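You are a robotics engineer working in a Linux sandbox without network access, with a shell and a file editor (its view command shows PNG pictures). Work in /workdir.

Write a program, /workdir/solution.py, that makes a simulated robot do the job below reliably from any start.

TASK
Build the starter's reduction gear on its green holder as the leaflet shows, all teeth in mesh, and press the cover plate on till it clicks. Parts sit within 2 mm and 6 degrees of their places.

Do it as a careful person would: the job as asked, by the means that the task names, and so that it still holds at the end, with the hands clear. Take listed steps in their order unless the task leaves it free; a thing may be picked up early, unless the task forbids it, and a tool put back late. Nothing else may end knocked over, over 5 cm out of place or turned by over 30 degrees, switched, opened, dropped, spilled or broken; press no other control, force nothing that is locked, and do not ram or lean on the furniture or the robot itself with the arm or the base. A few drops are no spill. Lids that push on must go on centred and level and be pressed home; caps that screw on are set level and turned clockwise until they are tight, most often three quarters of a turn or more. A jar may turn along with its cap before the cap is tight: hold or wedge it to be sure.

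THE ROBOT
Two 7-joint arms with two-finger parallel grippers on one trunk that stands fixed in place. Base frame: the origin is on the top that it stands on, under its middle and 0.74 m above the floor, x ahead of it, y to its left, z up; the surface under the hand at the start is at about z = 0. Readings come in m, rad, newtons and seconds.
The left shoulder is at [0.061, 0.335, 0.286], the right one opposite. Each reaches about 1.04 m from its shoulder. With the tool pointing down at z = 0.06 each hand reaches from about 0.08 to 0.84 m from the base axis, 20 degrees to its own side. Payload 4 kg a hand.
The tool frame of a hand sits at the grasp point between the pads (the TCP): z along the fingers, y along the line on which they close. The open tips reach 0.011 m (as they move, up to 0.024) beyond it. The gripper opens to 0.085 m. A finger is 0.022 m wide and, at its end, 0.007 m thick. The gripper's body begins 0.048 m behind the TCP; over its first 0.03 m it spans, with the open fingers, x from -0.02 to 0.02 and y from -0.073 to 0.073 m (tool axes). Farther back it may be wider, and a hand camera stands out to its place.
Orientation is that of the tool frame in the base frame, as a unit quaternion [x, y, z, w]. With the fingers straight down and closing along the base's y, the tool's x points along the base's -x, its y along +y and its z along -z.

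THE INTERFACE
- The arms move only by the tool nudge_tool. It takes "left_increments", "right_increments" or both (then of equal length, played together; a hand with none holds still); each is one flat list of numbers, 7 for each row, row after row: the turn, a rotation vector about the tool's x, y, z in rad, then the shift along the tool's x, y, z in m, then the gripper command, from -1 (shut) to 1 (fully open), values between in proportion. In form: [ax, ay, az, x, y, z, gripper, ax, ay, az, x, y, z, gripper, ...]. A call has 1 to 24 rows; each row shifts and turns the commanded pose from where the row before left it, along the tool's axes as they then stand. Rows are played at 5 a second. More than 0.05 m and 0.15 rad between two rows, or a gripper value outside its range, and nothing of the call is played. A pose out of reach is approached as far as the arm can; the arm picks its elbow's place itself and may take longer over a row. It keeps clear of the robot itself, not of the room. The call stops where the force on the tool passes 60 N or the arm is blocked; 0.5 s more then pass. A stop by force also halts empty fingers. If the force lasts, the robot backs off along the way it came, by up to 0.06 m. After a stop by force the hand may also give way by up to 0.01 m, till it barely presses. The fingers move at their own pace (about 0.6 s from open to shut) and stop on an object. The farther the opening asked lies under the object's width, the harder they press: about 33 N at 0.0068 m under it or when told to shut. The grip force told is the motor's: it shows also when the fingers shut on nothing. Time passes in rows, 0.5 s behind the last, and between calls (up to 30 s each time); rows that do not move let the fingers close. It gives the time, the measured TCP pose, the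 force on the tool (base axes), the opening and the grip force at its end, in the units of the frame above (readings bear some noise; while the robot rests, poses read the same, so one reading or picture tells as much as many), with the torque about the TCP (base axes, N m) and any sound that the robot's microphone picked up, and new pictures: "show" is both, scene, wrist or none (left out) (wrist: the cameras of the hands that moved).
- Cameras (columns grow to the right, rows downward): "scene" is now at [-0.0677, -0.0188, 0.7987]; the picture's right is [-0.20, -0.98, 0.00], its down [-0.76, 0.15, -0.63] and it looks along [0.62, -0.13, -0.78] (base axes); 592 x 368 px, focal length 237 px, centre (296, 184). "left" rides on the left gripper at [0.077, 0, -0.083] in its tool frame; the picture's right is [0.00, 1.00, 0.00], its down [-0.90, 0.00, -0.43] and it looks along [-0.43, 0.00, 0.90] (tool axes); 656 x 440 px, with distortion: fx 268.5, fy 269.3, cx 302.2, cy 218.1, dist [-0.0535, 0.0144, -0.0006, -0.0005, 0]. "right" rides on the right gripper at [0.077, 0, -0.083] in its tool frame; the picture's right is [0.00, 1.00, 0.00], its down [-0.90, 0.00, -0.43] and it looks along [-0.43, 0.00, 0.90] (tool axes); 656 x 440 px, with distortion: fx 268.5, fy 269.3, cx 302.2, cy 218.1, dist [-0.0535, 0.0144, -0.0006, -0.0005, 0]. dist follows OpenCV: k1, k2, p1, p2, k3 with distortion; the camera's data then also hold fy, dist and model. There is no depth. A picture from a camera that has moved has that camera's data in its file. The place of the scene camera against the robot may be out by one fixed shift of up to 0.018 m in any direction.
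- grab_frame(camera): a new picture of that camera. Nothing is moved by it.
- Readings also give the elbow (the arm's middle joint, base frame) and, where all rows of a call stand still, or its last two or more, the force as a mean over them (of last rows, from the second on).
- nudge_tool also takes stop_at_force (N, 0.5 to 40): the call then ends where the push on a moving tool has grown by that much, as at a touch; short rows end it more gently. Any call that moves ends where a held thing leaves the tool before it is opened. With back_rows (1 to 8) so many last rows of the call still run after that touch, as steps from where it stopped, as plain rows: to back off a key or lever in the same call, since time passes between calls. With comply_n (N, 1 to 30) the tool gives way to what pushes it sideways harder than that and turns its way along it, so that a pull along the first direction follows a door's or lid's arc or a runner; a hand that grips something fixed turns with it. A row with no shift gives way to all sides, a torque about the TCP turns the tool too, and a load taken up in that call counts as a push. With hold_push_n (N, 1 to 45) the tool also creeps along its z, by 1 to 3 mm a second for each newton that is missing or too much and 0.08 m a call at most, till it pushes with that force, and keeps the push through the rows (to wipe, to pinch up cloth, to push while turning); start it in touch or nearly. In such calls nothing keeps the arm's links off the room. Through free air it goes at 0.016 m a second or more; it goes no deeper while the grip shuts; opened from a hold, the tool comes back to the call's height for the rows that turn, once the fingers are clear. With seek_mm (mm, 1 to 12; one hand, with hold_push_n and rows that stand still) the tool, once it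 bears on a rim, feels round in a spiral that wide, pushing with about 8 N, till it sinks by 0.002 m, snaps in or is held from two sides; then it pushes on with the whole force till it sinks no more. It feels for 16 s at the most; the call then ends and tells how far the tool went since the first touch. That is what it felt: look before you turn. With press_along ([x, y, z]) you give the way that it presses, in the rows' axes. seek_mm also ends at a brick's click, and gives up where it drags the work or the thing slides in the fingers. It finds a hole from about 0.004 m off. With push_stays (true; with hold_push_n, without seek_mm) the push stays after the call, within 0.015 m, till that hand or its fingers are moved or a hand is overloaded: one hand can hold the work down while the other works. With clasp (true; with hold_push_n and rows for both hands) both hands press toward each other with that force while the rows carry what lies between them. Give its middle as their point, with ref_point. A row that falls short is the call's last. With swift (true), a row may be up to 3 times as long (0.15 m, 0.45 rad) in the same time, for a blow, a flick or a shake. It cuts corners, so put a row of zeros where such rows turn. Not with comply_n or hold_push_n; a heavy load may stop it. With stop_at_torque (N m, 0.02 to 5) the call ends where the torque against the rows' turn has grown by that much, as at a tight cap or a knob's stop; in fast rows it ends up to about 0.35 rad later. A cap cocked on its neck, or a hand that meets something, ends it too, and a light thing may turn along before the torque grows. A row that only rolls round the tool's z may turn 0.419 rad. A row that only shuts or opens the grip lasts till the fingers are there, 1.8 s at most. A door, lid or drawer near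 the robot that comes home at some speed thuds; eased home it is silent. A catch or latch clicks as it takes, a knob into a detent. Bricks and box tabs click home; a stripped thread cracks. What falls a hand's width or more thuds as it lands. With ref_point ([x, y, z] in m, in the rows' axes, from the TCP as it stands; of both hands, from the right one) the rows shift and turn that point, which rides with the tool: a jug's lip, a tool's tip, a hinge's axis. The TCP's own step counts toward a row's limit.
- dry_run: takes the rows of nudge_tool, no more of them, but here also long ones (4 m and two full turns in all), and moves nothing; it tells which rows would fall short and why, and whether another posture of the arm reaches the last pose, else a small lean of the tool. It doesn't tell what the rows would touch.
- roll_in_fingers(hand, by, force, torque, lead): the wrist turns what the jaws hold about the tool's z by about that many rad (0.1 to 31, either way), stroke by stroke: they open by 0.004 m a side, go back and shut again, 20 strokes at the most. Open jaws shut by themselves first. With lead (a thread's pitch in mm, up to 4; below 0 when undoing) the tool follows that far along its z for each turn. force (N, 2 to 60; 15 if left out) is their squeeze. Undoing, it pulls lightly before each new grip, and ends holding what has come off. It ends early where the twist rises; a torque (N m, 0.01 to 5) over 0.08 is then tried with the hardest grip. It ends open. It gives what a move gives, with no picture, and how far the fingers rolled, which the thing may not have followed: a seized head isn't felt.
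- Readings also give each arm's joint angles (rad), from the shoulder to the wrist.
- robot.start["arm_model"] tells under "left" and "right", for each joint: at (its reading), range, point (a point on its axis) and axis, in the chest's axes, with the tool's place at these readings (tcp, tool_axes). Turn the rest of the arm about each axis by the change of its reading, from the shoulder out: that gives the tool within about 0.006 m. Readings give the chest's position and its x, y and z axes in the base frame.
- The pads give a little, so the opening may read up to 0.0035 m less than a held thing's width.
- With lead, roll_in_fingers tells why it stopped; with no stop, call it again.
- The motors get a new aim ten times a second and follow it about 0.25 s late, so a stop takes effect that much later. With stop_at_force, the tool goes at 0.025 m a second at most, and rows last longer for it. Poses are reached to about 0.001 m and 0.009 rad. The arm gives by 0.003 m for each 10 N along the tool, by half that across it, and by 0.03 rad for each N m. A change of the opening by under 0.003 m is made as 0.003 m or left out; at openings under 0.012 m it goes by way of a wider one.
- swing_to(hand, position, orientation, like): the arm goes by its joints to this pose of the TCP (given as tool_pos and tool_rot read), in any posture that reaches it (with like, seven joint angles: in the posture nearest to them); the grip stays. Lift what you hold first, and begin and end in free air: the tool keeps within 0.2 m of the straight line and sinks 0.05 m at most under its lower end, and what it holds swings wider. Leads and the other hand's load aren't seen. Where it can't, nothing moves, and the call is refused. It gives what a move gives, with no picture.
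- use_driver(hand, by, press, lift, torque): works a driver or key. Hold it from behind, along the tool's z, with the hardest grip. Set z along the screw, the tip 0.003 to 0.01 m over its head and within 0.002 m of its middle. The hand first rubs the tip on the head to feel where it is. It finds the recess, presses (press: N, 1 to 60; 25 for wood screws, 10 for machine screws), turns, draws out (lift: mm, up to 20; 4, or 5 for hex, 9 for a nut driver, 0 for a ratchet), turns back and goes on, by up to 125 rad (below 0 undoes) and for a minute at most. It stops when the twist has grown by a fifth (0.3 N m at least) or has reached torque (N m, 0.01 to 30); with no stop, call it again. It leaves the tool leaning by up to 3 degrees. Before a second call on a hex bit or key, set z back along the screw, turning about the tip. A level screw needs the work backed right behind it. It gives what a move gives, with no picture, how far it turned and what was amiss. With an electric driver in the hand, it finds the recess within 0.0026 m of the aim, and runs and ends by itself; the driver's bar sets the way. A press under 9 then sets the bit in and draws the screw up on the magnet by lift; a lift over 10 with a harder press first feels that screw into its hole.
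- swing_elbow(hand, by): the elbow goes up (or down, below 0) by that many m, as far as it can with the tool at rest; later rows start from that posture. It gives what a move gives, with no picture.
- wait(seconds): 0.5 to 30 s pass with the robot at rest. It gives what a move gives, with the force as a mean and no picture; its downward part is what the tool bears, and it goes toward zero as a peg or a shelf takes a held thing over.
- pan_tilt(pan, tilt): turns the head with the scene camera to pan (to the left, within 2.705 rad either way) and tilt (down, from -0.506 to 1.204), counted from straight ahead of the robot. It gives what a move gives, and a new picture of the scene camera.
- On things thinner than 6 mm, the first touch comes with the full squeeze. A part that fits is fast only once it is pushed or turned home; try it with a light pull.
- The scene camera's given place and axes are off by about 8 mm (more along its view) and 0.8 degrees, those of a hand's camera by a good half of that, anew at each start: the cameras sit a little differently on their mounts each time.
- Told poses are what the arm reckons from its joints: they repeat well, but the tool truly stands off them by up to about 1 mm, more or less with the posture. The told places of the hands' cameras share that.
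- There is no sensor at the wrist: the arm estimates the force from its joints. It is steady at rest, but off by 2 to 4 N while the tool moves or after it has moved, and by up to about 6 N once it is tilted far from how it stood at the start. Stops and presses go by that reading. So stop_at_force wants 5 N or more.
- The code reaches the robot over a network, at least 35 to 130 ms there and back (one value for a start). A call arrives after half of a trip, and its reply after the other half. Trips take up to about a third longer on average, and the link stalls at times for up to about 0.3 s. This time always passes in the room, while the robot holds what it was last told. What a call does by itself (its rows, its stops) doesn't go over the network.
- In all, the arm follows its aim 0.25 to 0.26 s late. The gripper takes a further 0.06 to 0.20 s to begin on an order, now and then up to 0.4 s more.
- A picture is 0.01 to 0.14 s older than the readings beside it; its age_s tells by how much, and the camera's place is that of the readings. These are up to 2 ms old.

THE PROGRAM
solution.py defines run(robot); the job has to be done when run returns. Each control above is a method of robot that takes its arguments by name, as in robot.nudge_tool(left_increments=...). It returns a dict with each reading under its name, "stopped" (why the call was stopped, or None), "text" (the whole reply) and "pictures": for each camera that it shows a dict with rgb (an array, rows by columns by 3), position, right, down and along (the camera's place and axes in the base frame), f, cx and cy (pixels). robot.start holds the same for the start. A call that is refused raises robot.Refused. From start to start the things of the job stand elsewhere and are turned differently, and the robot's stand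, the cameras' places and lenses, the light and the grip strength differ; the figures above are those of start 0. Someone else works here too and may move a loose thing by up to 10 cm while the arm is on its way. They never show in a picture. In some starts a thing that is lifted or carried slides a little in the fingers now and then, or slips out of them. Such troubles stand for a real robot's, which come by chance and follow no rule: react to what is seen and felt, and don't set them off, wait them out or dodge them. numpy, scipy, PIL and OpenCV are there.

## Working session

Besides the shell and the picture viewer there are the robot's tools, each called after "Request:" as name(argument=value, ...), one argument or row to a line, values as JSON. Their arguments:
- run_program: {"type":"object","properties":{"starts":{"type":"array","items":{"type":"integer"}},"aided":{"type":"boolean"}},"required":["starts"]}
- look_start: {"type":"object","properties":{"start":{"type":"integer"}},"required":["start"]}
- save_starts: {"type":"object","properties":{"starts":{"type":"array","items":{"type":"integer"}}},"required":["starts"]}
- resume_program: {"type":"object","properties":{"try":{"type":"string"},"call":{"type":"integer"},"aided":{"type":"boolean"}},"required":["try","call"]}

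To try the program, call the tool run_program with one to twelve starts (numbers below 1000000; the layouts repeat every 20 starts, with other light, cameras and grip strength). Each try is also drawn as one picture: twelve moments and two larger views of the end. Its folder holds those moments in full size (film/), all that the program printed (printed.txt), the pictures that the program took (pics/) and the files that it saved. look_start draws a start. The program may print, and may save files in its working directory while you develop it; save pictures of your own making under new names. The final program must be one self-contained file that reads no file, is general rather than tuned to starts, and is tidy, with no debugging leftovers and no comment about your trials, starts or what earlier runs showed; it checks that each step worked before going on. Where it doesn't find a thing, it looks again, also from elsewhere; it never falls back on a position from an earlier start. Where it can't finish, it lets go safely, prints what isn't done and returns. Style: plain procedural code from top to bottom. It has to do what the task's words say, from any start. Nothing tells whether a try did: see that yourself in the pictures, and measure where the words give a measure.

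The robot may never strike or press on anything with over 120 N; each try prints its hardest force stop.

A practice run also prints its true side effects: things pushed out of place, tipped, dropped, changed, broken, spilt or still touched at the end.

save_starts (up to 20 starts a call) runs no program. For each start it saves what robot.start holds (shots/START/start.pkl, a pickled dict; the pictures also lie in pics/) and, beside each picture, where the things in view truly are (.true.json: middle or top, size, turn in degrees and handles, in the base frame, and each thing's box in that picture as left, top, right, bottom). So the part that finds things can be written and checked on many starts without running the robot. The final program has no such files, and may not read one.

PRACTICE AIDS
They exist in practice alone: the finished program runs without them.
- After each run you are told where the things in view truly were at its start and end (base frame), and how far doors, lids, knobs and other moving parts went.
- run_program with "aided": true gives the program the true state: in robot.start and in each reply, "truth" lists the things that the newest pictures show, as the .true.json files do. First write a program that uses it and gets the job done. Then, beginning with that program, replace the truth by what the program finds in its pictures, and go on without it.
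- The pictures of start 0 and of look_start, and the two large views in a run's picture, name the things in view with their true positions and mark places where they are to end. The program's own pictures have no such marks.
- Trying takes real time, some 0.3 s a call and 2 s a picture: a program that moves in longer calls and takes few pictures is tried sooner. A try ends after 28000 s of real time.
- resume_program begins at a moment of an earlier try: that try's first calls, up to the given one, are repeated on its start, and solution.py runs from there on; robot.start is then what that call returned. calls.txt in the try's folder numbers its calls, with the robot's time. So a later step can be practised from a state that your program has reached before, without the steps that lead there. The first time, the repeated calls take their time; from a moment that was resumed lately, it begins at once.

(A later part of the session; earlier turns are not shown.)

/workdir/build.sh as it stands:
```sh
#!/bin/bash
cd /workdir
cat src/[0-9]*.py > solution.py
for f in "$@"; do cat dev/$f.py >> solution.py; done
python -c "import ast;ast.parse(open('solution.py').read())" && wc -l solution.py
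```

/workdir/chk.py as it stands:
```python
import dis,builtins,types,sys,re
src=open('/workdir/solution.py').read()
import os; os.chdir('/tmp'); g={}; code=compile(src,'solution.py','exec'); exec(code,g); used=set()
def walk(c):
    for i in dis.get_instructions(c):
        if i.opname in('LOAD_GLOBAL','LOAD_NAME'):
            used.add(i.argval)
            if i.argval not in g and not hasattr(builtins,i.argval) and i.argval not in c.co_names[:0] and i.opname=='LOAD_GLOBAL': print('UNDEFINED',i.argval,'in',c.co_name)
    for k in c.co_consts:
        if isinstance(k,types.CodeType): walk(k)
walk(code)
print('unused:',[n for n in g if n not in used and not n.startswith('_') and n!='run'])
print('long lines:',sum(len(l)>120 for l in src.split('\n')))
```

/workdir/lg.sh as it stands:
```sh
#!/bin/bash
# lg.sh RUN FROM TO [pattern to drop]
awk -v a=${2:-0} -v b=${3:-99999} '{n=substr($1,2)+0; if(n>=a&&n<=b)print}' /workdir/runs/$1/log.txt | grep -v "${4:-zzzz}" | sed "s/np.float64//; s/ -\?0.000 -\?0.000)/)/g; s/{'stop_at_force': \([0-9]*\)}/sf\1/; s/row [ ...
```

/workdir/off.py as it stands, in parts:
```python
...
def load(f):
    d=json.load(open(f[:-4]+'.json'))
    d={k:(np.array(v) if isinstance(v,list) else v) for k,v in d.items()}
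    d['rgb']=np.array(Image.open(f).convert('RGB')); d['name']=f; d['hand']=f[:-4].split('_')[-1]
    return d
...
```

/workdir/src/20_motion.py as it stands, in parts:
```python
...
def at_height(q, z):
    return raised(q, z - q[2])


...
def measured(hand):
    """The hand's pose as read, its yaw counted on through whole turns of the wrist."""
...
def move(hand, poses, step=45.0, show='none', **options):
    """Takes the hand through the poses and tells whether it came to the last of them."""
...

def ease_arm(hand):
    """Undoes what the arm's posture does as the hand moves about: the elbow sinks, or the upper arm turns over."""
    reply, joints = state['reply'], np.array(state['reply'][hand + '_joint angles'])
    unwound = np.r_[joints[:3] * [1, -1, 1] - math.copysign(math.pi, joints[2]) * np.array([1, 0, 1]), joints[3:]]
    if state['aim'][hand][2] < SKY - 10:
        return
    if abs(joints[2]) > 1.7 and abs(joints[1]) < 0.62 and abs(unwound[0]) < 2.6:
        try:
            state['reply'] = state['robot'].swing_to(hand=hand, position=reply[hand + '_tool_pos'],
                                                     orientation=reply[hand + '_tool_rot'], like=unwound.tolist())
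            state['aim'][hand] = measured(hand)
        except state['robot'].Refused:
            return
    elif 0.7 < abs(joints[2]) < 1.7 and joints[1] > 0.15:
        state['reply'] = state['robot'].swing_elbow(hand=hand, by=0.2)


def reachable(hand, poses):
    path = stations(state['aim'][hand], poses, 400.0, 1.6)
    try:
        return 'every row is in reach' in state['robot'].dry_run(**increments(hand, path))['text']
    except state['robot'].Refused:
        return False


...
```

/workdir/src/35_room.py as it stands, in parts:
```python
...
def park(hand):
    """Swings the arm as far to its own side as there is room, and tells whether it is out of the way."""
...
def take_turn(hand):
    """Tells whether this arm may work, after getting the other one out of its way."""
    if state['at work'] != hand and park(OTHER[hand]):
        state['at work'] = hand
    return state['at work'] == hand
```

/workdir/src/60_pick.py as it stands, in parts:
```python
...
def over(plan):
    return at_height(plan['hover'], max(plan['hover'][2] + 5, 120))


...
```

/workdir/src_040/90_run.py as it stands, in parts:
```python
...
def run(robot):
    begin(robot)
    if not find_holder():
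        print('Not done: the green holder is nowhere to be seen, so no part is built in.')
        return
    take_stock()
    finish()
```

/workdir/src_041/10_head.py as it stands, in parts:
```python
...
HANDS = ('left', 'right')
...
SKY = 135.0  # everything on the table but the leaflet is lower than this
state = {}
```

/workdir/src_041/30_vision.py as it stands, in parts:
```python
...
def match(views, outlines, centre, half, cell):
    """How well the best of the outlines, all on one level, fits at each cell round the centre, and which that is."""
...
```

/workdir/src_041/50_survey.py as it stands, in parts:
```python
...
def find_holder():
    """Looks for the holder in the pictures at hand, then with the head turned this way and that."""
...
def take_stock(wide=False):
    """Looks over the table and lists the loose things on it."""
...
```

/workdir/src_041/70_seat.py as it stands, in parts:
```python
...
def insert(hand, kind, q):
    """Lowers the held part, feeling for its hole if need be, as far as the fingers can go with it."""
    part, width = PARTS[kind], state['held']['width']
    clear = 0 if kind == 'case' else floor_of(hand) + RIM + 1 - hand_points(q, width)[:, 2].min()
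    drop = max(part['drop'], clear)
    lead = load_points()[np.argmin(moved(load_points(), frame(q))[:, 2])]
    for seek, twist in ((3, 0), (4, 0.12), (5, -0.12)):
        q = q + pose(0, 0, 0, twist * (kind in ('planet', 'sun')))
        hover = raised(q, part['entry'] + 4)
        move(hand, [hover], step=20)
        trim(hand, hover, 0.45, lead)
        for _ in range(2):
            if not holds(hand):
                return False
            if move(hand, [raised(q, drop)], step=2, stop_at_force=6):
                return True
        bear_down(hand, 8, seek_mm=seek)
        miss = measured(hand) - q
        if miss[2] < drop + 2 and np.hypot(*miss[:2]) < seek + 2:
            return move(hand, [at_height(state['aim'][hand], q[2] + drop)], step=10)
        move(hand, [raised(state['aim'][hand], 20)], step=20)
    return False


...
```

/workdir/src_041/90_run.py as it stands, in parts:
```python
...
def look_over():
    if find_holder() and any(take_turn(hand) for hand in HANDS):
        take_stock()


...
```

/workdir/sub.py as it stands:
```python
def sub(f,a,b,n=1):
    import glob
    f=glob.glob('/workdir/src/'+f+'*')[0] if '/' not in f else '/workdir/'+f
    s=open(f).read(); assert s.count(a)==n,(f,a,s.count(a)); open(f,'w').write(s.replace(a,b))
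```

```bash
cd /workdir && W=190 ./lg.sh 041_start63 47 110 "DRY" ; echo ...; W=190 ./lg.sh 041_start63 150 560 "DRY\|move\|refine\|gear" | head -90
```

```text
[54] STOCK False {right: array([356.64,  10.04,  -0.83,   0.  ])} [466.64 265.99   0.     1.72] [536.64  37.69   0.     0.  ]
[54] case(258,196)0.76 carrier(483,59)0.71 ring(286,367)0.66 sun(353,363)0.75 sun(473,227)0.62 cover(396,-194)0.90 bush(431,96)0.93 bush(473,-89)0.73 bush(170,17)0.51 planet(259,21)0.99 plan
[61] choose case (right, (276.7 163.1 57.2 | -2.618), 0, 8.0, 20.0, deep 11.0)
[64] revisit case (257.8 195.9 -0.3 | 0.747) -> (case, (257.4 196.7 -0.6 | 0.749), (0.87))
[65] choose case (right, (276.4 164.0 56.9 | -2.616), 0, 8.0, 20.0, deep 11.0)
[68] play move r (276.3 164.0 81.8 | -2.613 0.001 0.002) e (-0.1 0.0 -0.1 | 0.003 0.001 0.002) F [-0.4, -0.1, -2.1] w 20.4 sf12  
[68] refine 1 (0.3 0.1 -0.1 | 0.000) 0.87
[68] refine 2 (0.1 0.0 -0.3 | 0.001) 0.85
[69] play move r (277.0 164.2 56.1 | -2.613 0.001 0.002) e (0.5 0.2 -0.5 | 0.002 0.001 0.002) F [0.5, 0.9, 0.6] w 20.4 sf9  
[72] grasp True w 8.0 (0.4 -37.8 -57.0 | -2.918 0.001 0.000)
[80] play move r (348.2 -26.9 110.6 | -3.362 0.000 0.002) e (-0.4 -0.0 5.0 | 0.002 -0.001 0.002) F [0.8, -0.3, -2.7] w 8.0 sf6  TOUCH
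[81] play move r (348.3 -27.1 110.7 | -3.360 -0.002 -0.002) e (-0.3 -0.2 5.1 | 0.004 -0.004 -0.002) F [1.1, -0.3, -2.8] w 8.0 sf6  TOUCH
[82] play bear_down r (349.9 -27.8 110.6 | -3.330 -0.009 0.007) e (1.6 -0.7 -0.1 | 0.030 -0.007 0.009) F [-0.8, 0.0, -3.8] w 8.0 {hold_push_n: 8, seek_mm: 3}  it sank and bears again, or is 
[85] play move r (348.1 -27.3 120.1 | -3.366 0.004 -0.004) e (-0.5 -0.4 14.5 | -0.002 0.002 -0.004) F [0.5, 2.1, -3.4] w 8.0 sf6  TOUCH
[86] play move r (348.4 -27.4 120.2 | -3.366 0.004 -0.004) e (-0.2 -0.5 14.6 | -0.002 0.002 -0.004) F [0.0, 1.7, -1.8] w 8.0 sf6  TOUCH
[87] play bear_down r (348.1 -28.2 110.0 | -3.352 0.003 -0.010) e (-0.3 -0.8 -10.2 | 0.014 -0.001 -0.006) F [1.9, 1.0, -2.5] w 8.0 {hold_push_n: 8, seek_mm: 4}  it sank and bears again, or i
[91] play move r (348.4 -27.5 120.0 | -3.362 0.004 -0.002) e (-0.2 -0.6 14.4 | 0.002 0.002 -0.002) F [-0.2, -0.2, -2.8] w 8.0 sf6  TOUCH
[92] play move r (348.3 -27.6 119.5 | -3.366 0.002 -0.004) e (-0.3 -0.7 13.9 | -0.002 0.000 -0.004) F [0.5, 0.6, -3.6] w 8.0 sf6  TOUCH
[93] play bear_down r (348.1 -27.9 109.5 | -3.354 0.009 -0.007) e (-0.2 -0.3 -10.0 | 0.012 0.008 -0.003) F [0.2, 0.1, -3.6] w 8.0 {hold_push_n: 8, seek_mm: 5}  it sank and bears again, or is
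[94] insert False (-0.5 -1.9 25.4 | 0.008 0.006 -0.005)
[98] play move r (193.5 148.0 62.2 | -3.368) e (0.0 0.0 0.1 | -0.003 -0.001 0.000) F [-0.3, 1.1, -2.7] w 8.0 sf9  
[99] play move r (193.5 148.1 61.9 | -3.368) e (0.0 0.1 6.8 | -0.003 -0.001 0.000) F [0.3, 1.1, -1.9] w 8.0 sf6  TOUCH
[103] PUT DOWN None
[104] choose case (right, (193.1 148.1 56.6 | -3.365), 0, 8.0, 20.0, deep 11.0)
[106] revisit case (201.5 184.9 -0.8 | 0.000) -> (case, (202.2 185.3 -0.5 | -0.022), (0.77))
[107] choose case (right, (184.1 218.4 57.0 | -2.640), 0, 8.0, 20.0, deep 11.0)
[110] play move r (184.1 218.5 81.2 | -2.639 0.002 0.000) e (0.0 0.1 -0.8 | 0.002 0.002 0.000) F [0.4, -1.4, -0.9] w 20.0 sf12  
[110] refine 1 (0.1 0.1 -0.3 | -0.002) 0.85
[110] refine 2 (0.1 0.0 -0.3 | -0.001) 0.8
...
[151] insert True (-0.1 0.3 22.6 | 0.002 -0.005 -0.000)
[158] press True                    
[160] seen carrier 1.00
[160] BUILT carrier True real 595
[167] choose damper (right, (265.3 -162.9 32.1 | -3.005), 0, 8.2, 20.2, deep 5.5)
[169] revisit damper (265.3 -162.9 -0.8 | 1.707) -> (damper, (265.4 -167.2 -0.8 | 1.680), (0.8))
[170] choose damper (right, (265.4 -167.2 32.2 | -3.032), 0, 8.2, 20.2, deep 5.5)
[177] grasp True w 8.4 (0.5 0.0 -32.8 | -1.571 0.000 -0.002)
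[183] insert True (-0.4 0.6 6.4 | 0.003 -0.002 0.001)
[190] press True                    
[192] seen damper 1.00
[192] BUILT damper True real 658
[199] choose damper (right, (140.3 35.3 32.2 | -2.692), 0, 8.2, 20.2, deep 5.5)
[201] revisit damper (140.3 35.3 -0.8 | 2.020) -> (damper, (136.5 38.4 -0.8 | 2.101), (0.68))
[202] choose damper (right, (136.5 38.4 32.1 | -2.612), 0, 8.2, 20.2, deep 5.5)
[209] grasp True w 8.4 (0.5 -0.0 -32.3 | -1.571 0.000 0.001)
[213] insert True (-0.2 0.1 6.8 | -0.002 0.000 0.004)
[220] press True                  
[222] seen damper 0.91
[222] BUILT damper True real 717
[229] choose damper (right, (198.1 -301.3 31.1 | -3.674 -0.600 0.000), 1, 8.2, 20.2, deep 5.5)
[232] revisit damper (191.7 -297.5 -0.8 | 1.039) -> (damper, (185.6 -297.7 -0.8 | 1.031), (0.72))
[233] choose damper (right, (192.0 -301.5 31.1 | -3.682 -0.600 0.000), 1, 8.2, 20.2, deep 5.5)
[240] grasp True w 8.0 (-12.1 0.0 -30.0 | -1.571 0.000 -0.602)
[469] PUT DOWN [ 185.89 -299.03    3.69]
[476] ABOUT (185.9 -299.0 3.7 | ) damper(262,439)0.63 damper(186,-299)0.79  suspects (-34,-262)0.48 (-34,-499)0.42
[477] choose damper (right, (192.0 -302.6 31.1 | -3.650 -0.600 0.000), 1, 8.2, 20.2, deep 5.5)
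[480] revisit damper (185.5 -299.0 -0.8 | 1.062) -> (damper, (186.0 -298.1 -0.8 | 1.060), (0.73))
[481] choose damper (right, (192.5 -301.7 31.1 | -3.652 -0.600 0.000), 1, 8.2, 20.2, deep 5.5)
[488] grasp True w 8.0 (-11.9 0.0 -30.3 | -1.571 -0.000 -0.599)
[497] PUT DOWN None
[498] choose damper (right, (166.6 114.9 32.1 | -3.142), 0, 8.2, 20.2, deep 5.5)
[500] revisit damper (166.6 114.9 -0.8 | 1.571) -> (damper, (167.5 115.4 -0.8 | 1.560), (0.79))
[501] choose damper (right, (167.5 115.4 32.2 | -3.152), 0, 8.2, 20.2, deep 5.5)
[508] grasp True w 8.4 (-0.1 0.0 -32.7 | -1.571 0.000 -0.002)
[513] insert True (0.1 -0.3 6.8 | 0.001 -0.003 0.003)
[520] press True                                                       
[522] seen damper 1.00
[522] BUILT damper True real 1186
[529] choose ring (right, (286.4 366.8 25.0 | -3.014 0.300 0.000), 1, 70.3, 82.3, deep 5.5)
[531] revisit ring (285.8 366.7 -0.5 | 1.175) -> (ring, (285.5 367.5 0.3 | 1.163), (0.86))
[532] choose ring (right, (286.1 367.6 25.8 | -3.026 0.300 0.000), 1, 70.3, 82.3, deep 5.5)
[539] grasp True w 70.4 (8.7 -0.0 -24.4 | -2.075 0.148 0.262)
[548] PUT DOWN None
[549] choose ring (right, (166.5 149.9 23.9 | -3.142), 0, 70.3, 82.3, deep 5.5)
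[551] revisit ring (166.5 149.9 -0.8 | 3.142) -> (ring, (166.4 151.2 0.2 | 1.044), (0.84))
[552] choose ring (right, (166.4 151.2 25.0 | -3.145), 0, 70.3, 82.3, deep 5.5)
[559] grasp True w 70.4 (-0.6 0.0 -24.9 | -2.094 -0.001 -0.002)
```

```bash
cd /workdir && W=230 ./lg.sh 041_start63 0 53; awk '$1<=62' runs/041_start63/joints.txt | cut -c1-150; W=230 ./lg.sh 041_start63 240 262;  awk '$1>=236 && $1<=470' runs/041_start63/joints.txt | cut -c1-150; for d in runs/0[34]*; do echo -n "$(grep -m1 STOCK $d/log.txt | grep -o "left\|right" | tr '\n' ' ' | wc -w)"; done
```

```text
[5] play move l (403.9 10.8 266.5 | 0.006 -0.004 -0.044) e (0.3 3.6 1.5 | 0.002 -0.004 -0.044) F [0.9, -1.0, 0.7] w 85.2 {}  
[6] play move l (403.9 10.8 266.6 | 0.006 -0.004 -0.044) e (0.3 3.6 1.6 | 0.002 -0.004 -0.044) F [0.9, -1.1, 0.8] w 85.2 {}  
[7] play move l (403.9 10.8 266.6 | 0.006 -0.004 -0.044) e (0.3 3.6 1.6 | 0.002 -0.004 -0.044) F [1.0, -1.0, 0.8] w 85.2 {}  
[9] play move l (408.6 68.7 143.1 | 0.792 -0.086 0.096) e (-1.4 6.2 3.1 | -0.012 -0.086 0.096) F [1.0, -1.3, 1.4] w 85.2 {}  
[13] DRY left hand would fall short: row 2, 3 (row 2: joint 1 at its end (1 is at the shoulder); short by 0.034 m and 0.175 rad; another posture of the arm reaches the last pose)
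[15] DRY left hand would fall short: row 3, 4 (row 3: joint 1 at its end (1 is at the shoulder); short by 0.041 m and 0.227 rad; another posture of the arm reaches the last pose)
[17] DRY left hand would fall short: row 2, 3, 4, 5, 6, 7 (row 2: joint 1 at its end (1 is at the shoulder); short by 0.02 m and 0.0 rad; another posture of the arm reaches the la
[18] DRY left hand would fall short: row 4, 5 (row 4: joint 1 at its end (1 is at the shoulder); short by 0.023 m and 0.367 rad; another posture of the arm reaches the last pose)
[19] DRY left hand would fall short: row 2, 3, 4 (row 2: joint 1 at its end (1 is at the shoulder); short by 0.003 m and 0.035 rad; another posture of the arm reaches the last pos
[21] DRY left hand would fall short: row 3, 4, 5 (row 3: joint 1 at its end (1 is at the shoulder); short by 0.019 m and 0.227 rad; another posture of the arm reaches the last pos
[22] DRY left hand would fall short: row 2, 3, 4 (row 2: joint 1 at its end (1 is at the shoulder); short by 0.02 m and 0.279 rad; another posture of the arm reaches the last pose
[24] DRY left hand would fall short: row 3, 4, 5 (row 3: joint 1 at its end (1 is at the shoulder); short by 0.033 m and 0.541 rad; another posture of the arm reaches the last pos
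2 r move (230.4 -683.6 222.0 | -2.961 -0.002 -0.002) [-0.45  0.38  0.91  1.83 -0.33  1.1   1.66] [ 0.2  -0.41  0.68]
3 r move (169.5 -710.6 210.4 | -3.230 0.004 0.006) [-0.59  0.41  0.96  1.85 -0.39  1.08  1.62] [ 0.2  -0.43  0.67]
5 l move (403.9 10.8 266.5 | 0.006 -0.004 -0.044) [ 3.08 -0.84  1.61  1.53  0.84  1.53  1.69] [0.37 0.34 0.57]
6 l move (403.9 10.8 266.6 | 0.006 -0.004 -0.044) [ 3.08 -0.84  1.61  1.53  0.84  1.52  1.69] [0.37 0.34 0.57]
7 l move (403.9 10.8 266.6 | 0.006 -0.004 -0.044) [ 3.08 -0.84  1.61  1.53  0.84  1.52  1.69] [0.37 0.34 0.57]
9 l move (408.6 68.7 143.1 | 0.792 -0.086 0.096) [ 3.08 -1.07  1.66  1.73  1.08  1.55  0.73] [0.43 0.34 0.49]
10 l move (410.4 62.3 140.5 | 0.804 -0.004 0.005) [ 3.   -1.09  1.6   1.8   1.11  1.45  0.72] [0.43 0.37 0.49]
12 l move (363.2 113.0 265.2 | 1.509 0.000 0.006) [ 2.76 -0.75  1.45  1.8   0.74  1.49  0.2 ] [0.33 0.43 0.6 ]
26 l move (189.5 88.9 264.5 | 2.603 -0.001 -0.004) [ 2.55 -0.24  1.26  2.06  0.25  1.17 -0.85] [0.14 0.38 0.7 ]
28 l move (339.5 330.6 264.9 | 2.698 -0.004 0.001) [ 1.9  -0.72  1.18  2.04  0.65  1.46 -0.48] [0.16 0.58 0.61]
30 l move (392.6 364.5 264.6 | 1.585 -0.000 0.003) [ 2.08 -1.01  1.12  1.9   0.88  1.75  0.52] [0.24 0.63 0.51]
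32 l move (161.6 711.3 209.0 | 3.248 0.002 0.002) [ 0.98 -1.15  1.26  1.85  1.07  1.73  0.09] [-0.14  0.65  0.46]
33 ELBOW swing_elbow right [-0.59  0.41  0.96  1.85 -0.39  1.08  1.62] [-0.99  0.32  0.39  1.83 -0.14  1.02  1.36] None
35 r move (444.9 -63.4 261.1 | -0.259 -0.002 -0.002) [ 0.23  0.48 -0.58  1.46  0.27  1.28  2.04] [ 0.25 -0.29  0.66]
36 r move (404.2 7.0 265.4 | 0.018 0.002 0.002) [ 0.37  0.53 -0.66  1.4   0.32  1.32  2.12] [ 0.26 -0.26  0.65]
38 r move (411.5 -48.2 140.6 | -0.786 -0.001 -0.002) [ 0.4   0.56 -0.41  1.73  0.28  0.91  1.43] [ 0.27 -0.25  0.64]
40 r move (366.4 -100.3 265.7 | -1.485 0.004 0.002) [ 0.39  0.24 -0.31  1.74  0.08  1.18  0.94] [ 0.15 -0.3   0.7 ]
42 r move (345.4 -6.0 139.8 | -2.284 0.000 0.004) [ 0.77  0.49 -0.12  1.81  0.08  0.85 -0.07] [ 0.21 -0.2   0.66]
44 r move (310.0 4.0 264.7 | -3.082 -0.002 -0.000) [ 0.95  0.3   0.04  1.64 -0.01  1.2  -0.85] [ 0.14 -0.23  0.69]
46 r move (299.9 59.2 140.1 | -3.883 -0.002 0.001) [ 1.14  0.53  0.18  1.73 -0.12  0.89 -1.65] [ 0.16 -0.14  0.65]
48 r move (343.1 112.8 265.1 | -4.581 0.006 -0.005) [ 1.22  0.56  0.38  1.26 -0.19  1.36 -2.29] [ 0.14 -0.12  0.64]
50 r move (190.2 -89.8 264.2 | -2.601 0.001 -0.004) [ 1.09 -0.03  0.03  2.04 -0.    1.13 -0.53] [ 0.06 -0.34  0.71]
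52 r move (338.8 -329.9 264.6 | -2.702 -0.004 0.001) [ 0.55 -0.03  0.54  2.03  0.02  1.14  0.42] [ 0.05 -0.34  0.71]
54 r move (396.8 -346.7 264.7 | -1.571 0.000 -0.003) [ 0.51  0.13  0.64  1.89 -0.08  1.16  1.73] [ 0.11 -0.31  0.7 ]
56 r move (356.5 -38.8 199.8 | -1.571 0.003 0.003) [ 1.03  0.37  0.36  1.79 -0.15  1.01  0.95] [ 0.14 -0.2   0.68]
58 r move (356.6 8.4 199.8 | -1.571 0.000 0.000) [ 1.1   0.45  0.36  1.67 -0.18  1.06  0.89] [ 0.15 -0.17  0.67]
60 r move (335.5 10.6 200.2 | -3.170 0.002 -0.002) [ 1.41  0.48  0.77  1.72 -0.37  1.09 -0.56] [ 0.1  -0.14  0.66]
62 ELBOW swing_elbow right [ 1.41  0.48  0.77  1.72 -0.37  1.09 -0.56] [ 1.34  0.46  0.65  1.72 -0.31  1.07 -0.61] None
[240] grasp True w 8.0 (-12.1 0.0 -30.0 | -1.571 0.000 -0.602)
[243] DRY right hand would fall short: row 4, 5, 6, 7 (row 4: joint 1 at its end (1 is at the shoulder); short by 0.001 m and 0.297 rad; another posture of the arm reaches the last
[244] DRY right hand would fall short: row 3, 4, 5 (row 3: joint 1 at its end (1 is at the shoulder); short by 0.131 m and 0.209 rad; another posture of the arm reaches the last po
[246] DRY right hand would fall short: row 4, 5, 6, 7 (row 4: joint 1 at its end (1 is at the shoulder); short by 0.001 m and 0.297 rad; another posture of the arm reaches the last
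[247] DRY right hand would fall short: row 3, 4, 5 (row 3: joint 1 at its end (1 is at the shoulder); short by 0.131 m and 0.209 rad; another posture of the arm reaches the last po
[249] DRY right hand would fall short: row 4, 5, 6, 7 (row 4: joint 1 at its end (1 is at the shoulder); short by 0.001 m and 0.297 rad; another posture of the arm reaches the last
[250] DRY right hand would fall short: row 3, 4, 5 (row 3: joint 1 at its end (1 is at the shoulder); short by 0.125 m and 0.209 rad; another posture of the arm reaches the last po
[252] DRY right hand would fall short: row 4, 5, 6, 7 (row 4: joint 1 at its end (1 is at the shoulder); short by 0.001 m and 0.297 rad; another posture of the arm reaches the last
[253] DRY right hand would fall short: row 3, 4, 5 (row 3: joint 1 at its end (1 is at the shoulder); short by 0.125 m and 0.209 rad; another posture of the arm reaches the last po
[255] DRY right hand would fall short: row 4, 5, 6, 7 (row 4: joint 1 at its end (1 is at the shoulder); short by 0.001 m and 0.297 rad; another posture of the arm reaches the last
[256] DRY right hand would fall short: row 3, 4, 5 (row 3: joint 1 at its end (1 is at the shoulder); short by 0.16 m and 0.244 rad; another posture of the arm reaches the last pos
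[258] DRY right hand would fall short: row 4, 5, 6, 7 (row 4: joint 1 at its end (1 is at the shoulder); short by 0.001 m and 0.297 rad; another posture of the arm reaches the last
[259] DRY right hand would fall short: row 3, 4, 5 (row 3: joint 1 at its end (1 is at the shoulder); short by 0.16 m and 0.244 rad; another posture of the arm reaches the last pos
[261] DRY right hand would fall short: row 4, 5, 6, 7 (row 4: joint 1 at its end (1 is at the shoulder); short by 0.001 m and 0.297 rad; another posture of the arm reaches the last
[262] DRY right hand would fall short: row 3, 4, 5 (row 3: joint 1 at its end (1 is at the shoulder); short by 0.155 m and 0.227 rad; another posture of the arm reaches the last po
236 r move (191.9 -301.4 51.5 | -3.682 -0.600 0.002) [ 2.13 -1.07  2.02  2.41  0.76  0.92 -1.33] [ 0.27 -0.63  0.49]
237 r move (191.1 -302.4 30.6 | -3.700 -0.602 0.001) [ 2.15 -1.11  2.09  2.42  0.83  0.87 -1.35] [ 0.28 -0.64  0.48]
238 r set_fingers (191.0 -302.4 30.6 | -3.700 -0.602 0.001) [ 2.15 -1.11  2.09  2.42  0.83  0.87 -1.35] [ 0.28 -0.64  0.48]
239 r move (191.4 -302.6 38.5 | -3.700 -0.602 0.001) [ 2.14 -1.09  2.06  2.42  0.8   0.88 -1.34] [ 0.27 -0.63  0.48]
240 r move (191.3 -302.6 141.5 | -3.700 -0.602 0.001) [ 1.96 -0.89  1.72  2.35  0.45  1.14 -1.22] [ 0.19 -0.62  0.56]
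241 r move (191.5 -302.7 141.5 | -3.700 -0.600 0.001) [ 1.96 -0.89  1.72  2.35  0.45  1.14 -1.22] [ 0.19 -0.62  0.56]
464 r move (191.1 -302.6 36.3 | -3.700 -0.600 0.001) [ 2.14 -1.09  2.08  2.42  0.81  0.87 -1.34] [ 0.27 -0.63  0.48]
465 r move (191.8 -302.7 30.3 | -3.700 -0.600 0.001) [ 2.15 -1.11  2.09  2.41  0.83  0.86 -1.35] [ 0.28 -0.63  0.48]
466 r set_fingers (191.7 -302.7 30.3 | -3.700 -0.600 0.001) [ 2.15 -1.11  2.1   2.41  0.83  0.86 -1.35] [ 0.28 -0.63  0.48]
467 r move (204.8 -311.2 52.4 | -3.700 -0.600 0.001) [ 2.1  -1.07  2.02  2.37  0.73  0.96 -1.28] [ 0.26 -0.64  0.49]
468 r set_fingers (204.6 -311.0 52.3 | -3.700 -0.600 0.001) [ 2.1  -1.07  2.02  2.37  0.73  0.96 -1.28] [ 0.26 -0.64  0.49]
469 r move (204.4 -310.8 134.6 | -3.700 -0.600 0.001) [ 1.97 -0.9   1.76  2.32  0.47  1.15 -1.19] [ 0.2  -0.62  0.55]
470 r set_fingers (204.4 -310.8 134.6 | -3.700 -0.600 0.001) [ 1.97 -0.9   1.76  2.32  0.47  1.15 -1.19] [ 0.2  -0.62  0.55]
022222221222222222222222200210022222222222222222222222210
```

```bash
cd /workdir && python - <<'EOF'
import pickle,numpy as np
np.set_printoptions(suppress=True,precision=2,linewidth=200)
for s in range(20):
    d=pickle.load(open(f'shots/{s}/start.pkl','rb'))
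    print(s,*[f"{h[0]} {np.array(d[h+'_tool_pos'])} {np.array(d[h+'_joint angles'])[:4]}" for h in('left','right')])
EOF
for r in 029_start3 032_start23 040_start43; do echo $r; awk '$1<=34' runs/$r/joints.txt | cut -c1-150 | head -12; done; cat src/40_holder.py | sed -n '/def calibrate/,$p'
```

```text
0 l [0.45 0.08 0.27] [ 0.27  0.43 -0.44  1.46] r [ 0.46 -0.28  0.31] [-0.71  0.56 -1.36  1.54]
1 l [0.44 0.13 0.34] [ 0.11  0.33 -0.53  1.41] r [ 0.48 -0.26  0.29] [-0.58  0.57 -1.24  1.54]
2 l [0.44 0.13 0.27] [ 0.01  0.39 -0.67  1.57] r [ 0.42 -0.2   0.33] [-0.44  0.33 -1.07  1.57]
3 l [0.43 0.39 0.38] [0.23 0.15 0.47 1.49] r [ 0.36 -0.09  0.36] [ 0.39  0.2  -0.34  1.49]
4 l [0.44 0.14 0.34] [ 0.    0.33 -0.66  1.42] r [ 0.42 -0.18  0.38] [-0.35  0.33 -1.05  1.41]
5 l [0.44 0.15 0.31] [-0.03  0.33 -0.66  1.51] r [ 0.43 -0.17  0.36] [-0.16  0.31 -0.8   1.43]
6 l [0.44 0.12 0.28] [ 0.1   0.39 -0.58  1.51] r [ 0.46 -0.29  0.3 ] [-0.74  0.66 -1.48  1.58]
7 l [0.45 0.09 0.3 ] [ 0.23  0.41 -0.49  1.41] r [ 0.46 -0.29  0.36] [-0.74  0.51 -1.38  1.43]
8 l [0.36 0.1  0.35] [ 0.36  0.19 -0.36  1.54] r [ 0.49 -0.23  0.31] [-0.45  0.57 -1.17  1.42]
9 l [0.37 0.08 0.36] [ 0.45  0.21 -0.29  1.48] r [ 0.45 -0.3   0.28] [-0.79  0.7  -1.53  1.64]
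10 l [0.37 0.08 0.38] [0.73 0.2  0.06 1.4 ] r [ 0.36 -0.29  0.35] [ 1.96 -0.56  1.17  1.77]
11 l [0.5  0.33 0.31] [-0.7   0.61 -1.25  1.42] r [ 0.37 -0.09  0.34] [ 0.45  0.2  -0.27  1.54]
12 l [0.37 0.08 0.36] [ 0.43  0.21 -0.31  1.45] r [ 0.36 -0.28  0.36] [ 2.   -0.53  1.2   1.72]
13 l [0.38 0.26 0.33] [-0.54  0.11 -0.85  1.7 ] r [ 0.44 -0.14  0.34] [-0.02  0.35 -0.7   1.41]
14 l [0.41 0.2  0.37] [-0.52  0.34 -1.21  1.48] r [ 0.49 -0.23  0.28] [-0.43  0.57 -1.11  1.48]
15 l [0.42 0.18 0.38] [-0.09  0.24 -0.63  1.41] r [ 0.46 -0.29  0.3 ] [-0.75  0.65 -1.48  1.57]
16 l [0.45 0.31 0.31] [-0.83  0.52 -1.38  1.6 ] r [ 0.37 -0.07  0.37] [ 0.69  0.21 -0.01  1.4 ]
17 l [0.44 0.15 0.29] [ 0.06  0.33 -0.54  1.55] r [ 0.48 -0.25  0.31] [-0.46  0.49 -1.04  1.46]
18 l [0.42 0.19 0.3 ] [-0.21  0.29 -0.76  1.63] r [ 0.44 -0.13  0.34] [ 0.04  0.36 -0.66  1.4 ]
19 l [0.44 0.32 0.28] [-0.9   0.64 -1.52  1.69] r [ 0.36 -0.1   0.35] [ 0.38  0.19 -0.34  1.53]
029_start3
2 r go (226.7 -681.6 221.9 | -2.961 0.002 -0.004) [-0.66  0.31  0.62  1.83 -0.21  1.07  1.53] [ 0.16 -0.42  0.69]
3 r go (169.8 -710.0 210.0 | -3.230 0.002 0.004) [-0.78  0.35  0.69  1.84 -0.26  1.04  1.48] [ 0.16 -0.44  0.68]
5 l go (419.5 212.1 320.5 | 3.224 -0.004 -0.002) [ 0.3   0.17 -0.02  1.62  0.    1.35 -0.4 ] [0.13 0.31 0.7 ]
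6 l go (409.2 24.8 263.3 | 0.038 -0.002 0.004) [ 0.31  0.48 -0.63  1.47  0.29  1.28  2.13] [0.24 0.28 0.66]
7 l go (407.2 26.6 265.3 | 0.040 -0.004 -0.006) [ 0.3   0.47 -0.64  1.49  0.28  1.27  2.13] [0.24 0.28 0.66]
9 l go (411.3 80.8 139.9 | 0.841 0.006 0.001) [ 0.34  0.52 -0.4   1.8   0.25  0.87  1.46] [0.26 0.27 0.65]
11 l go (364.1 130.7 264.9 | 1.540 -0.000 -0.003) [ 0.33  0.19 -0.3   1.8   0.07  1.16  0.96] [0.14 0.31 0.7 ]
13 l go (348.9 36.6 140.0 | 2.336 0.002 0.006) [ 0.67  0.46 -0.16  1.87  0.09  0.82 -0.07] [0.21 0.22 0.66]
15 l go (313.1 23.7 264.5 | 3.134 0.002 -0.000) [ 0.86  0.26 -0.02  1.7   0.01  1.18 -0.88] [0.13 0.25 0.69]
17 l go (306.3 -31.4 139.9 | 3.939 0.001 -0.002) [ 1.08  0.5   0.16  1.79 -0.1   0.86 -1.67] [0.16 0.15 0.66]
19 l go (352.3 -82.7 264.4 | 4.639 -0.004 0.002) [ 1.16  0.51  0.35  1.34 -0.17  1.32 -2.31] [0.15 0.14 0.65]
21 l go (190.2 90.1 265.5 | 2.599 0.002 -0.001) [ 1.06 -0.03 -0.01  2.03  0.    1.14 -0.53] [0.06 0.34 0.71]
032_start23
2 r go (221.4 -690.1 219.3 | -2.971 0.001 0.006) [-0.79  0.31  0.47  1.82 -0.16  1.04  1.49] [ 0.15 -0.43  0.69]
3 r go (166.3 -710.9 210.0 | -3.240 -0.000 -0.006) [-0.89  0.34  0.55  1.83 -0.2   1.04  1.42] [ 0.14 -0.44  0.68]
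8 l go (409.9 65.8 140.6 | 0.804 0.002 0.001) [ 3.05 -0.78  2.    1.81  0.8   1.1   0.99] [0.35 0.34 0.59]
10 l go (363.9 116.6 265.1 | 1.511 0.003 0.003) [ 2.79 -0.39  1.91  1.8   0.38  1.23  0.64] [0.21 0.37 0.68]
11 ELBOW swing_to left [ 2.79 -0.39  1.91  1.8   0.38  1.23  0.64] [-0.27  0.45 -1.24  1.76  0.44  1.26  0.55] [-0.4  0.4 -0.4] None 9.0
13 l go (345.6 22.6 140.0 | 2.312 -0.003 0.003) [ 0.3   0.6  -0.77  1.83  0.51  0.93 -0.47] [0.29 0.27 0.64]
14 ELBOW swing_elbow left [ 0.3   0.6  -0.77  1.83  0.51  0.93 -0.47] [ 0.66  0.48 -0.22  1.84  0.13  0.84 -0.11] [0.  0.1 0.1] None 1.899999999999998
16 l go (311.0 11.7 265.4 | 3.108 0.000 0.000) [ 0.84  0.28 -0.08  1.67  0.02  1.19 -0.89] [0.14 0.25 0.69]
18 l go (301.9 -43.9 139.8 | 3.909 -0.001 -0.007) [ 1.04  0.51  0.07  1.76 -0.05  0.88 -1.71] [0.17 0.15 0.65]
20 l go (346.6 -96.6 265.3 | 4.609 -0.001 0.001) [ 1.13  0.52  0.27  1.31 -0.14  1.33 -2.33] [0.15 0.14 0.65]
22 l go (189.8 89.5 264.6 | 2.599 0.004 0.001) [ 0.99 -0.03 -0.08  2.03  0.    1.13 -0.53] [0.06 0.34 0.71]
24 l go (339.3 330.7 265.2 | 2.698 -0.003 0.003) [ 0.45 -0.03  0.45  2.03  0.01  1.14  0.44] [0.06 0.34 0.71]
040_start43
2 r move (221.6 -691.6 219.5 | -2.977 0.000 0.000) [-0.77  0.32  0.5   1.81 -0.17  1.06  1.5 ] [ 0.15 -0.43  0.69]
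3 r move (164.0 -712.0 210.8 | -3.244 0.000 0.002) [-0.87  0.34  0.57  1.83 -0.21  1.03  1.43] [ 0.15 -0.44  0.68]
8 l move (409.5 66.0 139.9 | 0.806 -0.001 -0.003) [ 3.06 -0.76  2.04  1.82  0.77  1.07  1.01] [0.35 0.34 0.6 ]
10 l move (363.4 117.1 265.3 | 1.513 0.003 -0.003) [ 2.79 -0.37  1.93  1.81  0.37  1.22  0.65] [0.2  0.37 0.68]
11 ELBOW swing_to left [ 2.79 -0.37  1.93  1.81  0.37  1.22  0.65] [-0.27  0.44 -1.23  1.76  0.44  1.25  0.55] None
13 l move (344.4 23.8 139.8 | 2.304 -0.001 -0.002) [ 0.3   0.59 -0.77  1.84  0.51  0.92 -0.47] [0.28 0.27 0.64]
14 ELBOW swing_elbow left [ 0.3   0.59 -0.77  1.84  0.51  0.92 -0.47] [ 0.71  0.47 -0.15  1.85  0.09  0.83 -0.07] None
16 l move (309.0 12.4 264.9 | 3.106 0.004 -0.004) [ 0.9   0.27 -0.01  1.68  0.01  1.19 -0.87] [0.13 0.25 0.69]
18 l move (300.7 -42.5 140.1 | 3.910 -0.001 -0.003) [ 1.09  0.51  0.14  1.77 -0.09  0.87 -1.68] [0.16 0.15 0.65]
20 l move (345.8 -95.3 264.9 | 4.605 -0.001 0.001) [ 1.17  0.52  0.33  1.32 -0.17  1.33 -2.31] [0.15 0.14 0.65]
22 l move (189.7 89.9 265.0 | 2.601 -0.001 -0.004) [ 1.05 -0.03 -0.02  2.03  0.    1.14 -0.53] [0.06 0.34 0.71]
24 l move (339.3 329.9 264.5 | 2.696 -0.003 0.007) [ 0.5  -0.03  0.51  2.03  0.01  1.14  0.44] [0.06 0.34 0.71]
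def calibrate(hand, views):
    """Finds how the hand's camera sits, from pictures of the holder and of the hand's own fingers."""
    spotted = [(view, *spot_holder(view, state['holder'], 120)) for view in views]
    spotted = [(view, project(view, placed(HOLDER, place)[:, :3])) for view, place, sure in spotted if sure > 0.5]
    if len(spotted) < 4:
        return False
    guess = np.r_[np.mean([view['mount'] for view, _ in spotted], axis=0), state['holder'][:4]]
    spread = np.array([6, 6, 6, 0.012, 0.012, 0.012, 30, 30, 2, 0.1])

    def misses(shift):
        numbers = guess + shift * spread
        points = placed(HOLDER, numbers[6:])[:, :3]
        return np.concatenate([0.2 * (project(mounted(view, numbers[:6]), points) - pixels).ravel()
                               for view, pixels in spotted] + [shift])

    def scene(numbers, fingers):
        pairs, outline = [], placed(HOLDER, numbers[6:])
        for view, _ in spotted:
            view = mounted(view, numbers[:6])
            pairs.append((view, outline))
            if fingers:
                pairs.append((dict(view, clear=np.ones_like(view['clear'])), in_base(FINGERS, view['tool'])))
        return pairs

    numbers = guess + least_squares(misses, np.zeros(10), loss='soft_l1').x * spread
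    numbers, _ = fit(lambda numbers: scene(numbers, False), numbers, spread * [1, 1, 1, 1, 1, 1, 1, 1, 0.01, 1])
    numbers, sure = fit(lambda numbers: scene(numbers, True), numbers, spread, (4, 3, 2, 1.5))
    if sure < 0.5:
        return False
    state['mount'][hand], state['holder seen by'][hand] = numbers[:6], numbers[6:]
    return True
```

```bash
cd /workdir && grep -h "ELBOW swing_to" runs/0[34]*/joints.txt | wc -l; for d in runs/03[12]* runs/04[01]*; do grep -B1 "ELBOW swing_to" $d/joints.txt | grep -v "^--" | cut -c1-140 | paste - - | sed "s/^/${d#runs/} /; s/ELBOW swing_to [a-z]* \[[^]]*\]/->/" | cut -c1-210; done; echo; python - <<'EOF'
import glob,re
for d in sorted(glob.glob('runs/03[12]*')+glob.glob('runs/04[01]*')):
    out=[]
    for l in open(d+'/joints.txt'):
        m=re.match(r'(\d+) (\w) \w+ \((\S+) (\S+) (\S+) \|.*?\) \[(.*?)\]',l)
        if not m: continue
        j=[float(x) for x in m.group(6).split()]
        if j[1]<-0.62 and float(m.group(5))>125: out.append(f"{m.group(1)}{m.group(2)}({float(m.group(3)):.0f},{float(m.group(4)):.0f},{float(m.group(5)):.0f}){j[:3]}")
    if out: print(d[5:],len(out),*out[:3])
EOF
```

```text
16
031_start10 27 l go (164.0 711.1 209.8 | 3.246 0.004 0.000) [-0.55  0.45  1.07  1.85 -0.45  1.11  1.68] [0.22 0.44 0.66]	28 -> [-1.93  0.46 -0.9   1.8   0.41  1.09  0.79] [-0.4 -0.2 -0.4] None 8.5999
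031_start18 191 l go (283.3 85.2 140.7 | 2.295 0.002 0.004) [ 3.06 -0.57  1.93  2.15  0.7   0.9  -0.7 ] [0.28 0.34 0.64]	192 -> [ 0.02  0.56 -1.13  2.1   0.67  0.89 -0.7 ] [ 0.1 -0.3  0.2] None 8.5
032_start21 25 l go (163.0 710.8 210.4 | 3.246 0.002 -0.004) [-0.46  0.53  1.25  1.85 -0.55  1.16  1.79] [0.25 0.44 0.65]	26 -> [-1.9   0.44 -0.85  1.81  0.38  1.06  0.83] [ 0.5 -0.5 -0.5] None 8.5
032_start23 10 l go (363.9 116.6 265.1 | 1.511 0.003 0.003) [ 2.79 -0.39  1.91  1.8   0.38  1.23  0.64] [0.21 0.37 0.68]	11 -> [-0.27  0.45 -1.24  1.76  0.44  1.26  0.55] [-0.4  0.4 -0.4] None 9.0
032_start38 10 l go (280.1 87.6 140.0 | 2.292 -0.001 0.003) [ 3.06 -0.56  1.95  2.16  0.69  0.89 -0.69] [0.28 0.33 0.65]	11 -> [-0.01  0.61 -1.2   2.11  0.73  0.94 -0.76] [-0.2  0.1 -0.3] None 8.79999
040_start43 10 l move (363.4 117.1 265.3 | 1.513 0.003 -0.003) [ 2.79 -0.37  1.93  1.81  0.37  1.22  0.65] [0.2  0.37 0.68]	11 -> [-0.27  0.44 -1.23  1.76  0.44  1.25  0.55] None
040_start47 25 l move (165.1 709.8 208.4 | 3.242 -0.000 0.004) [-0.46  0.54  1.26  1.85 -0.56  1.18  1.81] [0.26 0.44 0.64]	26 -> [-1.98  0.48 -0.96  1.8   0.44  1.09  0.77] None
040_start51 854 l move (187.4 476.2 239.5 | 2.215 -0.002 0.001) [-2.45  0.52 -2.1   2.24  0.48  1.23  1.03] [-0.11  0.45  0.65]	855 -> [ 0.67 -0.58  0.92  2.29  0.48  1.26  0.94] None
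041_start52 25 l move (163.8 710.3 211.2 | 3.244 0.002 -0.002) [-0.46  0.53  1.25  1.85 -0.55  1.17  1.8 ] [0.25 0.43 0.65]	26 -> [-2.02  0.52 -1.05  1.8   0.51  1.12  0.7 ] None
041_start52 603 r move (94.8 -787.2 300.1 | -7.351 -0.000 -0.004) [ 1.29 -0.39  2.69  1.44  0.17  1.35 -2.82] [ 0.03 -0.49  0.68]	604 -> [-1.73  0.39 -0.36  1.42  0.15  1.35 -2.84] None
041_start52 687 r move (94.8 -788.0 299.6 | -7.354 -0.001 -0.002) [ 1.27 -0.39  2.66  1.44  0.18  1.35 -2.83] [ 0.03 -0.49  0.68]	688 -> [-1.81  0.41 -0.48  1.41  0.19  1.36 -2.89] None
041_start52 691 r move (165.8 -711.4 209.6 | -3.242 0.004 -0.002) [-2.14  0.82 -1.5   1.79  0.84  1.37  0.36] [-0.11 -0.58  0.58]	692 -> [-1.93  0.45 -0.88  1.8   0.4   1.07  0.8 ] None
041_start52 740 r move (165.6 -710.3 211.2 | -3.240 -0.002 0.000) [-0.93  0.32  0.48  1.83 -0.17  1.03  1.39] [ 0.14 -0.44  0.68]	742 -> [-1.97  0.48 -0.94  1.79  0.43  1.09  0.77] None

031_start18 3 113l(400,528,210)[1.7, -0.92, 1.48] 185l(343,72,266)[2.96, -0.94, 1.29] 187l(349,128,140)[2.81, -0.95, 1.58]
032_start23 1 8l(410,66,141)[3.05, -0.78, 2.0]
032_start38 2 4l(339,74,265)[2.89, -0.67, 1.55] 6l(345,130,140)[2.86, -0.63, 1.92]
040_start42 2 564l(199,464,241)[0.88, -0.67, 0.92] 565l(183,478,240)[1.02, -0.89, 0.86]
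040_start43 1 8l(410,66,140)[3.06, -0.76, 2.04]
040_start49 2 481l(255,419,240)[1.35, -0.75, 0.98] 482l(245,436,240)[1.44, -0.92, 0.91]
041_start52 4 600r(288,-796,300)[1.43, -0.75, 1.94] 633l(286,717,300)[1.31, -0.64, 1.81] 684r(288,-797,300)[1.4, -0.86, 1.72]
041_start63 16 5l(404,11,266)[3.08, -0.84, 1.61] 6l(404,11,267)[3.08, -0.84, 1.61] 7l(404,11,267)[3.08, -0.84, 1.61]
```

```bash
cd /workdir && python - <<'EOF'
from sub import sub
old=open('src/20_motion.py').read()
a=old.index('def ease_arm'); b=old.index('def reachable')
new='''def ease_arm(hand):
    """Undoes what the arm's posture does as the hand moves about: the elbow sinks, or the upper arm turns over."""
    robot, q = state['robot'], state['aim'][hand]
    _, lean, twist = state['reply'][hand + '_joint angles'][:3]
    if q[2] < SKY - 10:
        return
    if lean > 0.15 and 0.7 < abs(twist) < 1.7 or lean < -0.62 and abs(twist) > 1.2:
        state['reply'] = robot.swing_elbow(hand=hand, by=0.2)
    bearing, lean, twist, *rest = state['reply'][hand + '_joint angles']
    half_turn = math.copysign(math.pi, twist)
    if abs(twist) > 1.7 and abs(lean) < 0.62 and abs(bearing - half_turn) < 2.6:
        move(hand, [at_height(q, max(q[2], SKY + 65))])
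        try:
            state['reply'] = robot.swing_to(hand=hand, position=state['reply'][hand + '_tool_pos'],
                                            orientation=state['reply'][hand + '_tool_rot'],
                                            like=[bearing - half_turn, -lean, twist - half_turn, *rest])
        except robot.Refused:
            return
        state['aim'][hand] = measured(hand)


'''
open('src/20_motion.py','w').write(old[:a]+new+old[b:])
sub('90', """    if find_holder() and any(take_turn(hand) for hand in HANDS):
        take_stock()
""", """    if not find_holder():
        return
    park('left')
    if any(take_turn(hand) for hand in HANDS):
        take_stock()
""")
sub('70', """        miss = measured(hand) - q
        if miss[2] < drop + 2 and np.hypot(*miss[:2]) < seek + 2:
            return move(hand, [at_height(state['aim'][hand], q[2] + drop)], step=10)
""", """        miss = measured(hand) - q
        if miss[2] < max(drop, 6) + 2 and np.hypot(*miss[:2]) < seek + 2:
            return move(hand, [at_height(state['aim'][hand], q[2] + max(drop, miss[2]))], step=10)
""")
EOF
grep -h "insert True\|insert False" runs/04[01]*/log.txt | awk '{print $3,$4,int($7)}' | sort | uniq -c | sort -k3,3 -k4,4n | head -40; grep -h -B3 "insert True" runs/04[01]*/log.txt | grep "seek_mm" | cut -c1-220 | head -30
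```

```text
      1 insert False 21
      2 insert False 25
      1 insert False 26
      1 insert False 29
      1 insert False 34
      5 insert True 0
     15 insert True 1
      3 insert True 2
      4 insert True 4
     32 insert True 5
     68 insert True 6
     24 insert True 7
     80 insert True 8
     32 insert True 9
      1 insert True 11
      3 insert True 21
      2 insert True 22
      4 insert True 23
     11 insert True 24
      1 insert True 32
      1 insert True 33
      2 insert True 34
[194 362s]    play bear_down r (313.1 -41.2 116.9 | -1.568 0.025 0.017) e (-1.6 -1.0 -5.9 | 0.006 0.025 0.014) F [1.9, -0.2, 0.5] w 8.0 {'hold_push_n': 8, 'seek_mm': 3} row 6 (right hand): it sank and bears again, or is 
[227 414s]    play bear_down r (380.2 -79.1 116.2 | -2.601 0.017 -0.018) e (0.7 -2.7 -6.6 | 0.012 0.019 -0.017) F [-0.9, 1.1, 2.6] w 8.0 {'hold_push_n': 8, 'seek_mm': 3} row 6 (right hand): it sank and bears again, or is
[373 660s]    play bear_down r (343.9 -28.0 115.0 | -3.487 -0.011 -0.018) e (-0.3 -2.2 -5.5 | 0.004 -0.012 -0.020) F [1.5, 2.2, 6.0] w 10.9 {'hold_push_n': 8, 'seek_mm': 3}  
[606 1011s]    play bear_down r (309.9 -91.7 122.9 | -0.639 0.004 -0.001) e (2.3 -2.3 -11.7 | 0.000 0.000 0.000) F [1.7, -0.9, 0.7] w 11.7 {'hold_push_n': 8, 'seek_mm': 3} row 6 (right hand): it sank and bears again, or 
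[660 1174s]    play bear_down l (358.1 -39.1 121.0 | 2.371 -0.008 0.012) e (1.8 0.6 -13.5 | -0.015 -0.010 0.008) F [-5.6, 0.9, 10.5] w 11.5 {'hold_push_n': 8, 'seek_mm': 3}  
[295 540s]    play bear_down l (328.2 47.6 116.0 | 2.624 -0.004 -0.001) e (-0.2 -0.1 -6.4 | 0.000 -0.004 0.001) F [-0.7, 3.2, 0.5] w 8.0 {'hold_push_n': 8, 'seek_mm': 3} row 6 (left hand): it sank and bears again, or is 
[533 966s]    play bear_down r (291.0 6.9 111.4 | -3.154 -0.002 0.004) e (1.0 1.7 -9.0 | -0.010 -0.008 0.002) F [0.2, 2.6, -3.6] w 10.9 {'hold_push_n': 8, 'seek_mm': 3} row 6 (right hand): it sank and bears again, or is 
[689 1096s]    play bear_down l (358.1 8.9 122.3 | 4.199 0.006 -0.006) e (0.3 -1.1 -12.2 | -0.002 0.007 -0.005) F [-1.2, 1.3, 2.7] w 11.6 {'hold_push_n': 8, 'seek_mm': 3} row 6 (left hand): it sank and bears again, or is
[186 374s]    play bear_down l (314.0 -39.8 116.3 | 1.576 -0.001 -0.004) e (-0.1 0.5 -4.9 | 0.000 0.000 0.000) F [0.4, -0.7, 1.7] w 7.9 {'hold_push_n': 8, 'seek_mm': 3} row 6 (left hand): it sank and bears again, or is h
[635 1090s]    play bear_down l (358.9 -38.0 128.5 | 3.070 -0.004 0.006) e (1.8 1.6 -2.0 | 0.010 -0.006 0.008) F [-2.5, -1.8, 9.4] w 11.5 {'hold_push_n': 8, 'seek_mm': 3}  
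[137 336s]    play bear_down r (343.7 20.5 107.8 | -1.273 0.022 -0.021) e (0.8 -0.4 -0.7 | -0.006 0.015 -0.016) F [-0.5, 1.3, -2.7] w 8.1 {'hold_push_n': 8, 'seek_mm': 3} row 6 (right hand): it sank and bears again, or i
[713 864s]    play bear_down r (370.4 20.1 115.3 | -3.160 -0.002 -0.034) e (0.4 -2.9 -6.6 | -0.040 0.004 -0.036) F [-0.2, 3.8, 7.4] w 24.4 {'hold_push_n': 8, 'seek_mm': 3}  
```

```bash
cd /workdir && ./build.sh && python chk.py && python t42.py 2>&1 | tail -5; ./build.sh log drop
```

```text
1896 solution.py
unused: []
long lines: 0
9 planet 362 left 0 (170.0 -100.0 30.3 | 0.749 0.000 0.000) 24.3 1.8s 
10 planet 76 left 2 (170.0 -100.0 38.5 | 1.971 0.000 0.000) 12.0 0.3s -> form 10 (117.3 -164.8 -1.4 | 0.000 0.000 0.000) 0.7s
11 sun 438 right 0 (170.0 -100.0 108.5 | -3.091 0.000 0.000) 11.7 2.5s 
12 sun 72 right 2 (178.3 -96.5 27.0 | -2.742 0.000 0.000) 11.7 0.3s -> form 12 (151.9 185.3 -0.8 | 0.785 0.000 0.000) 3.2s
13 cover 147 left 0 (170.0 -100.0 28.0 | 1.796 0.000 0.000) 32.0 0.8s 
2001 solution.py
```

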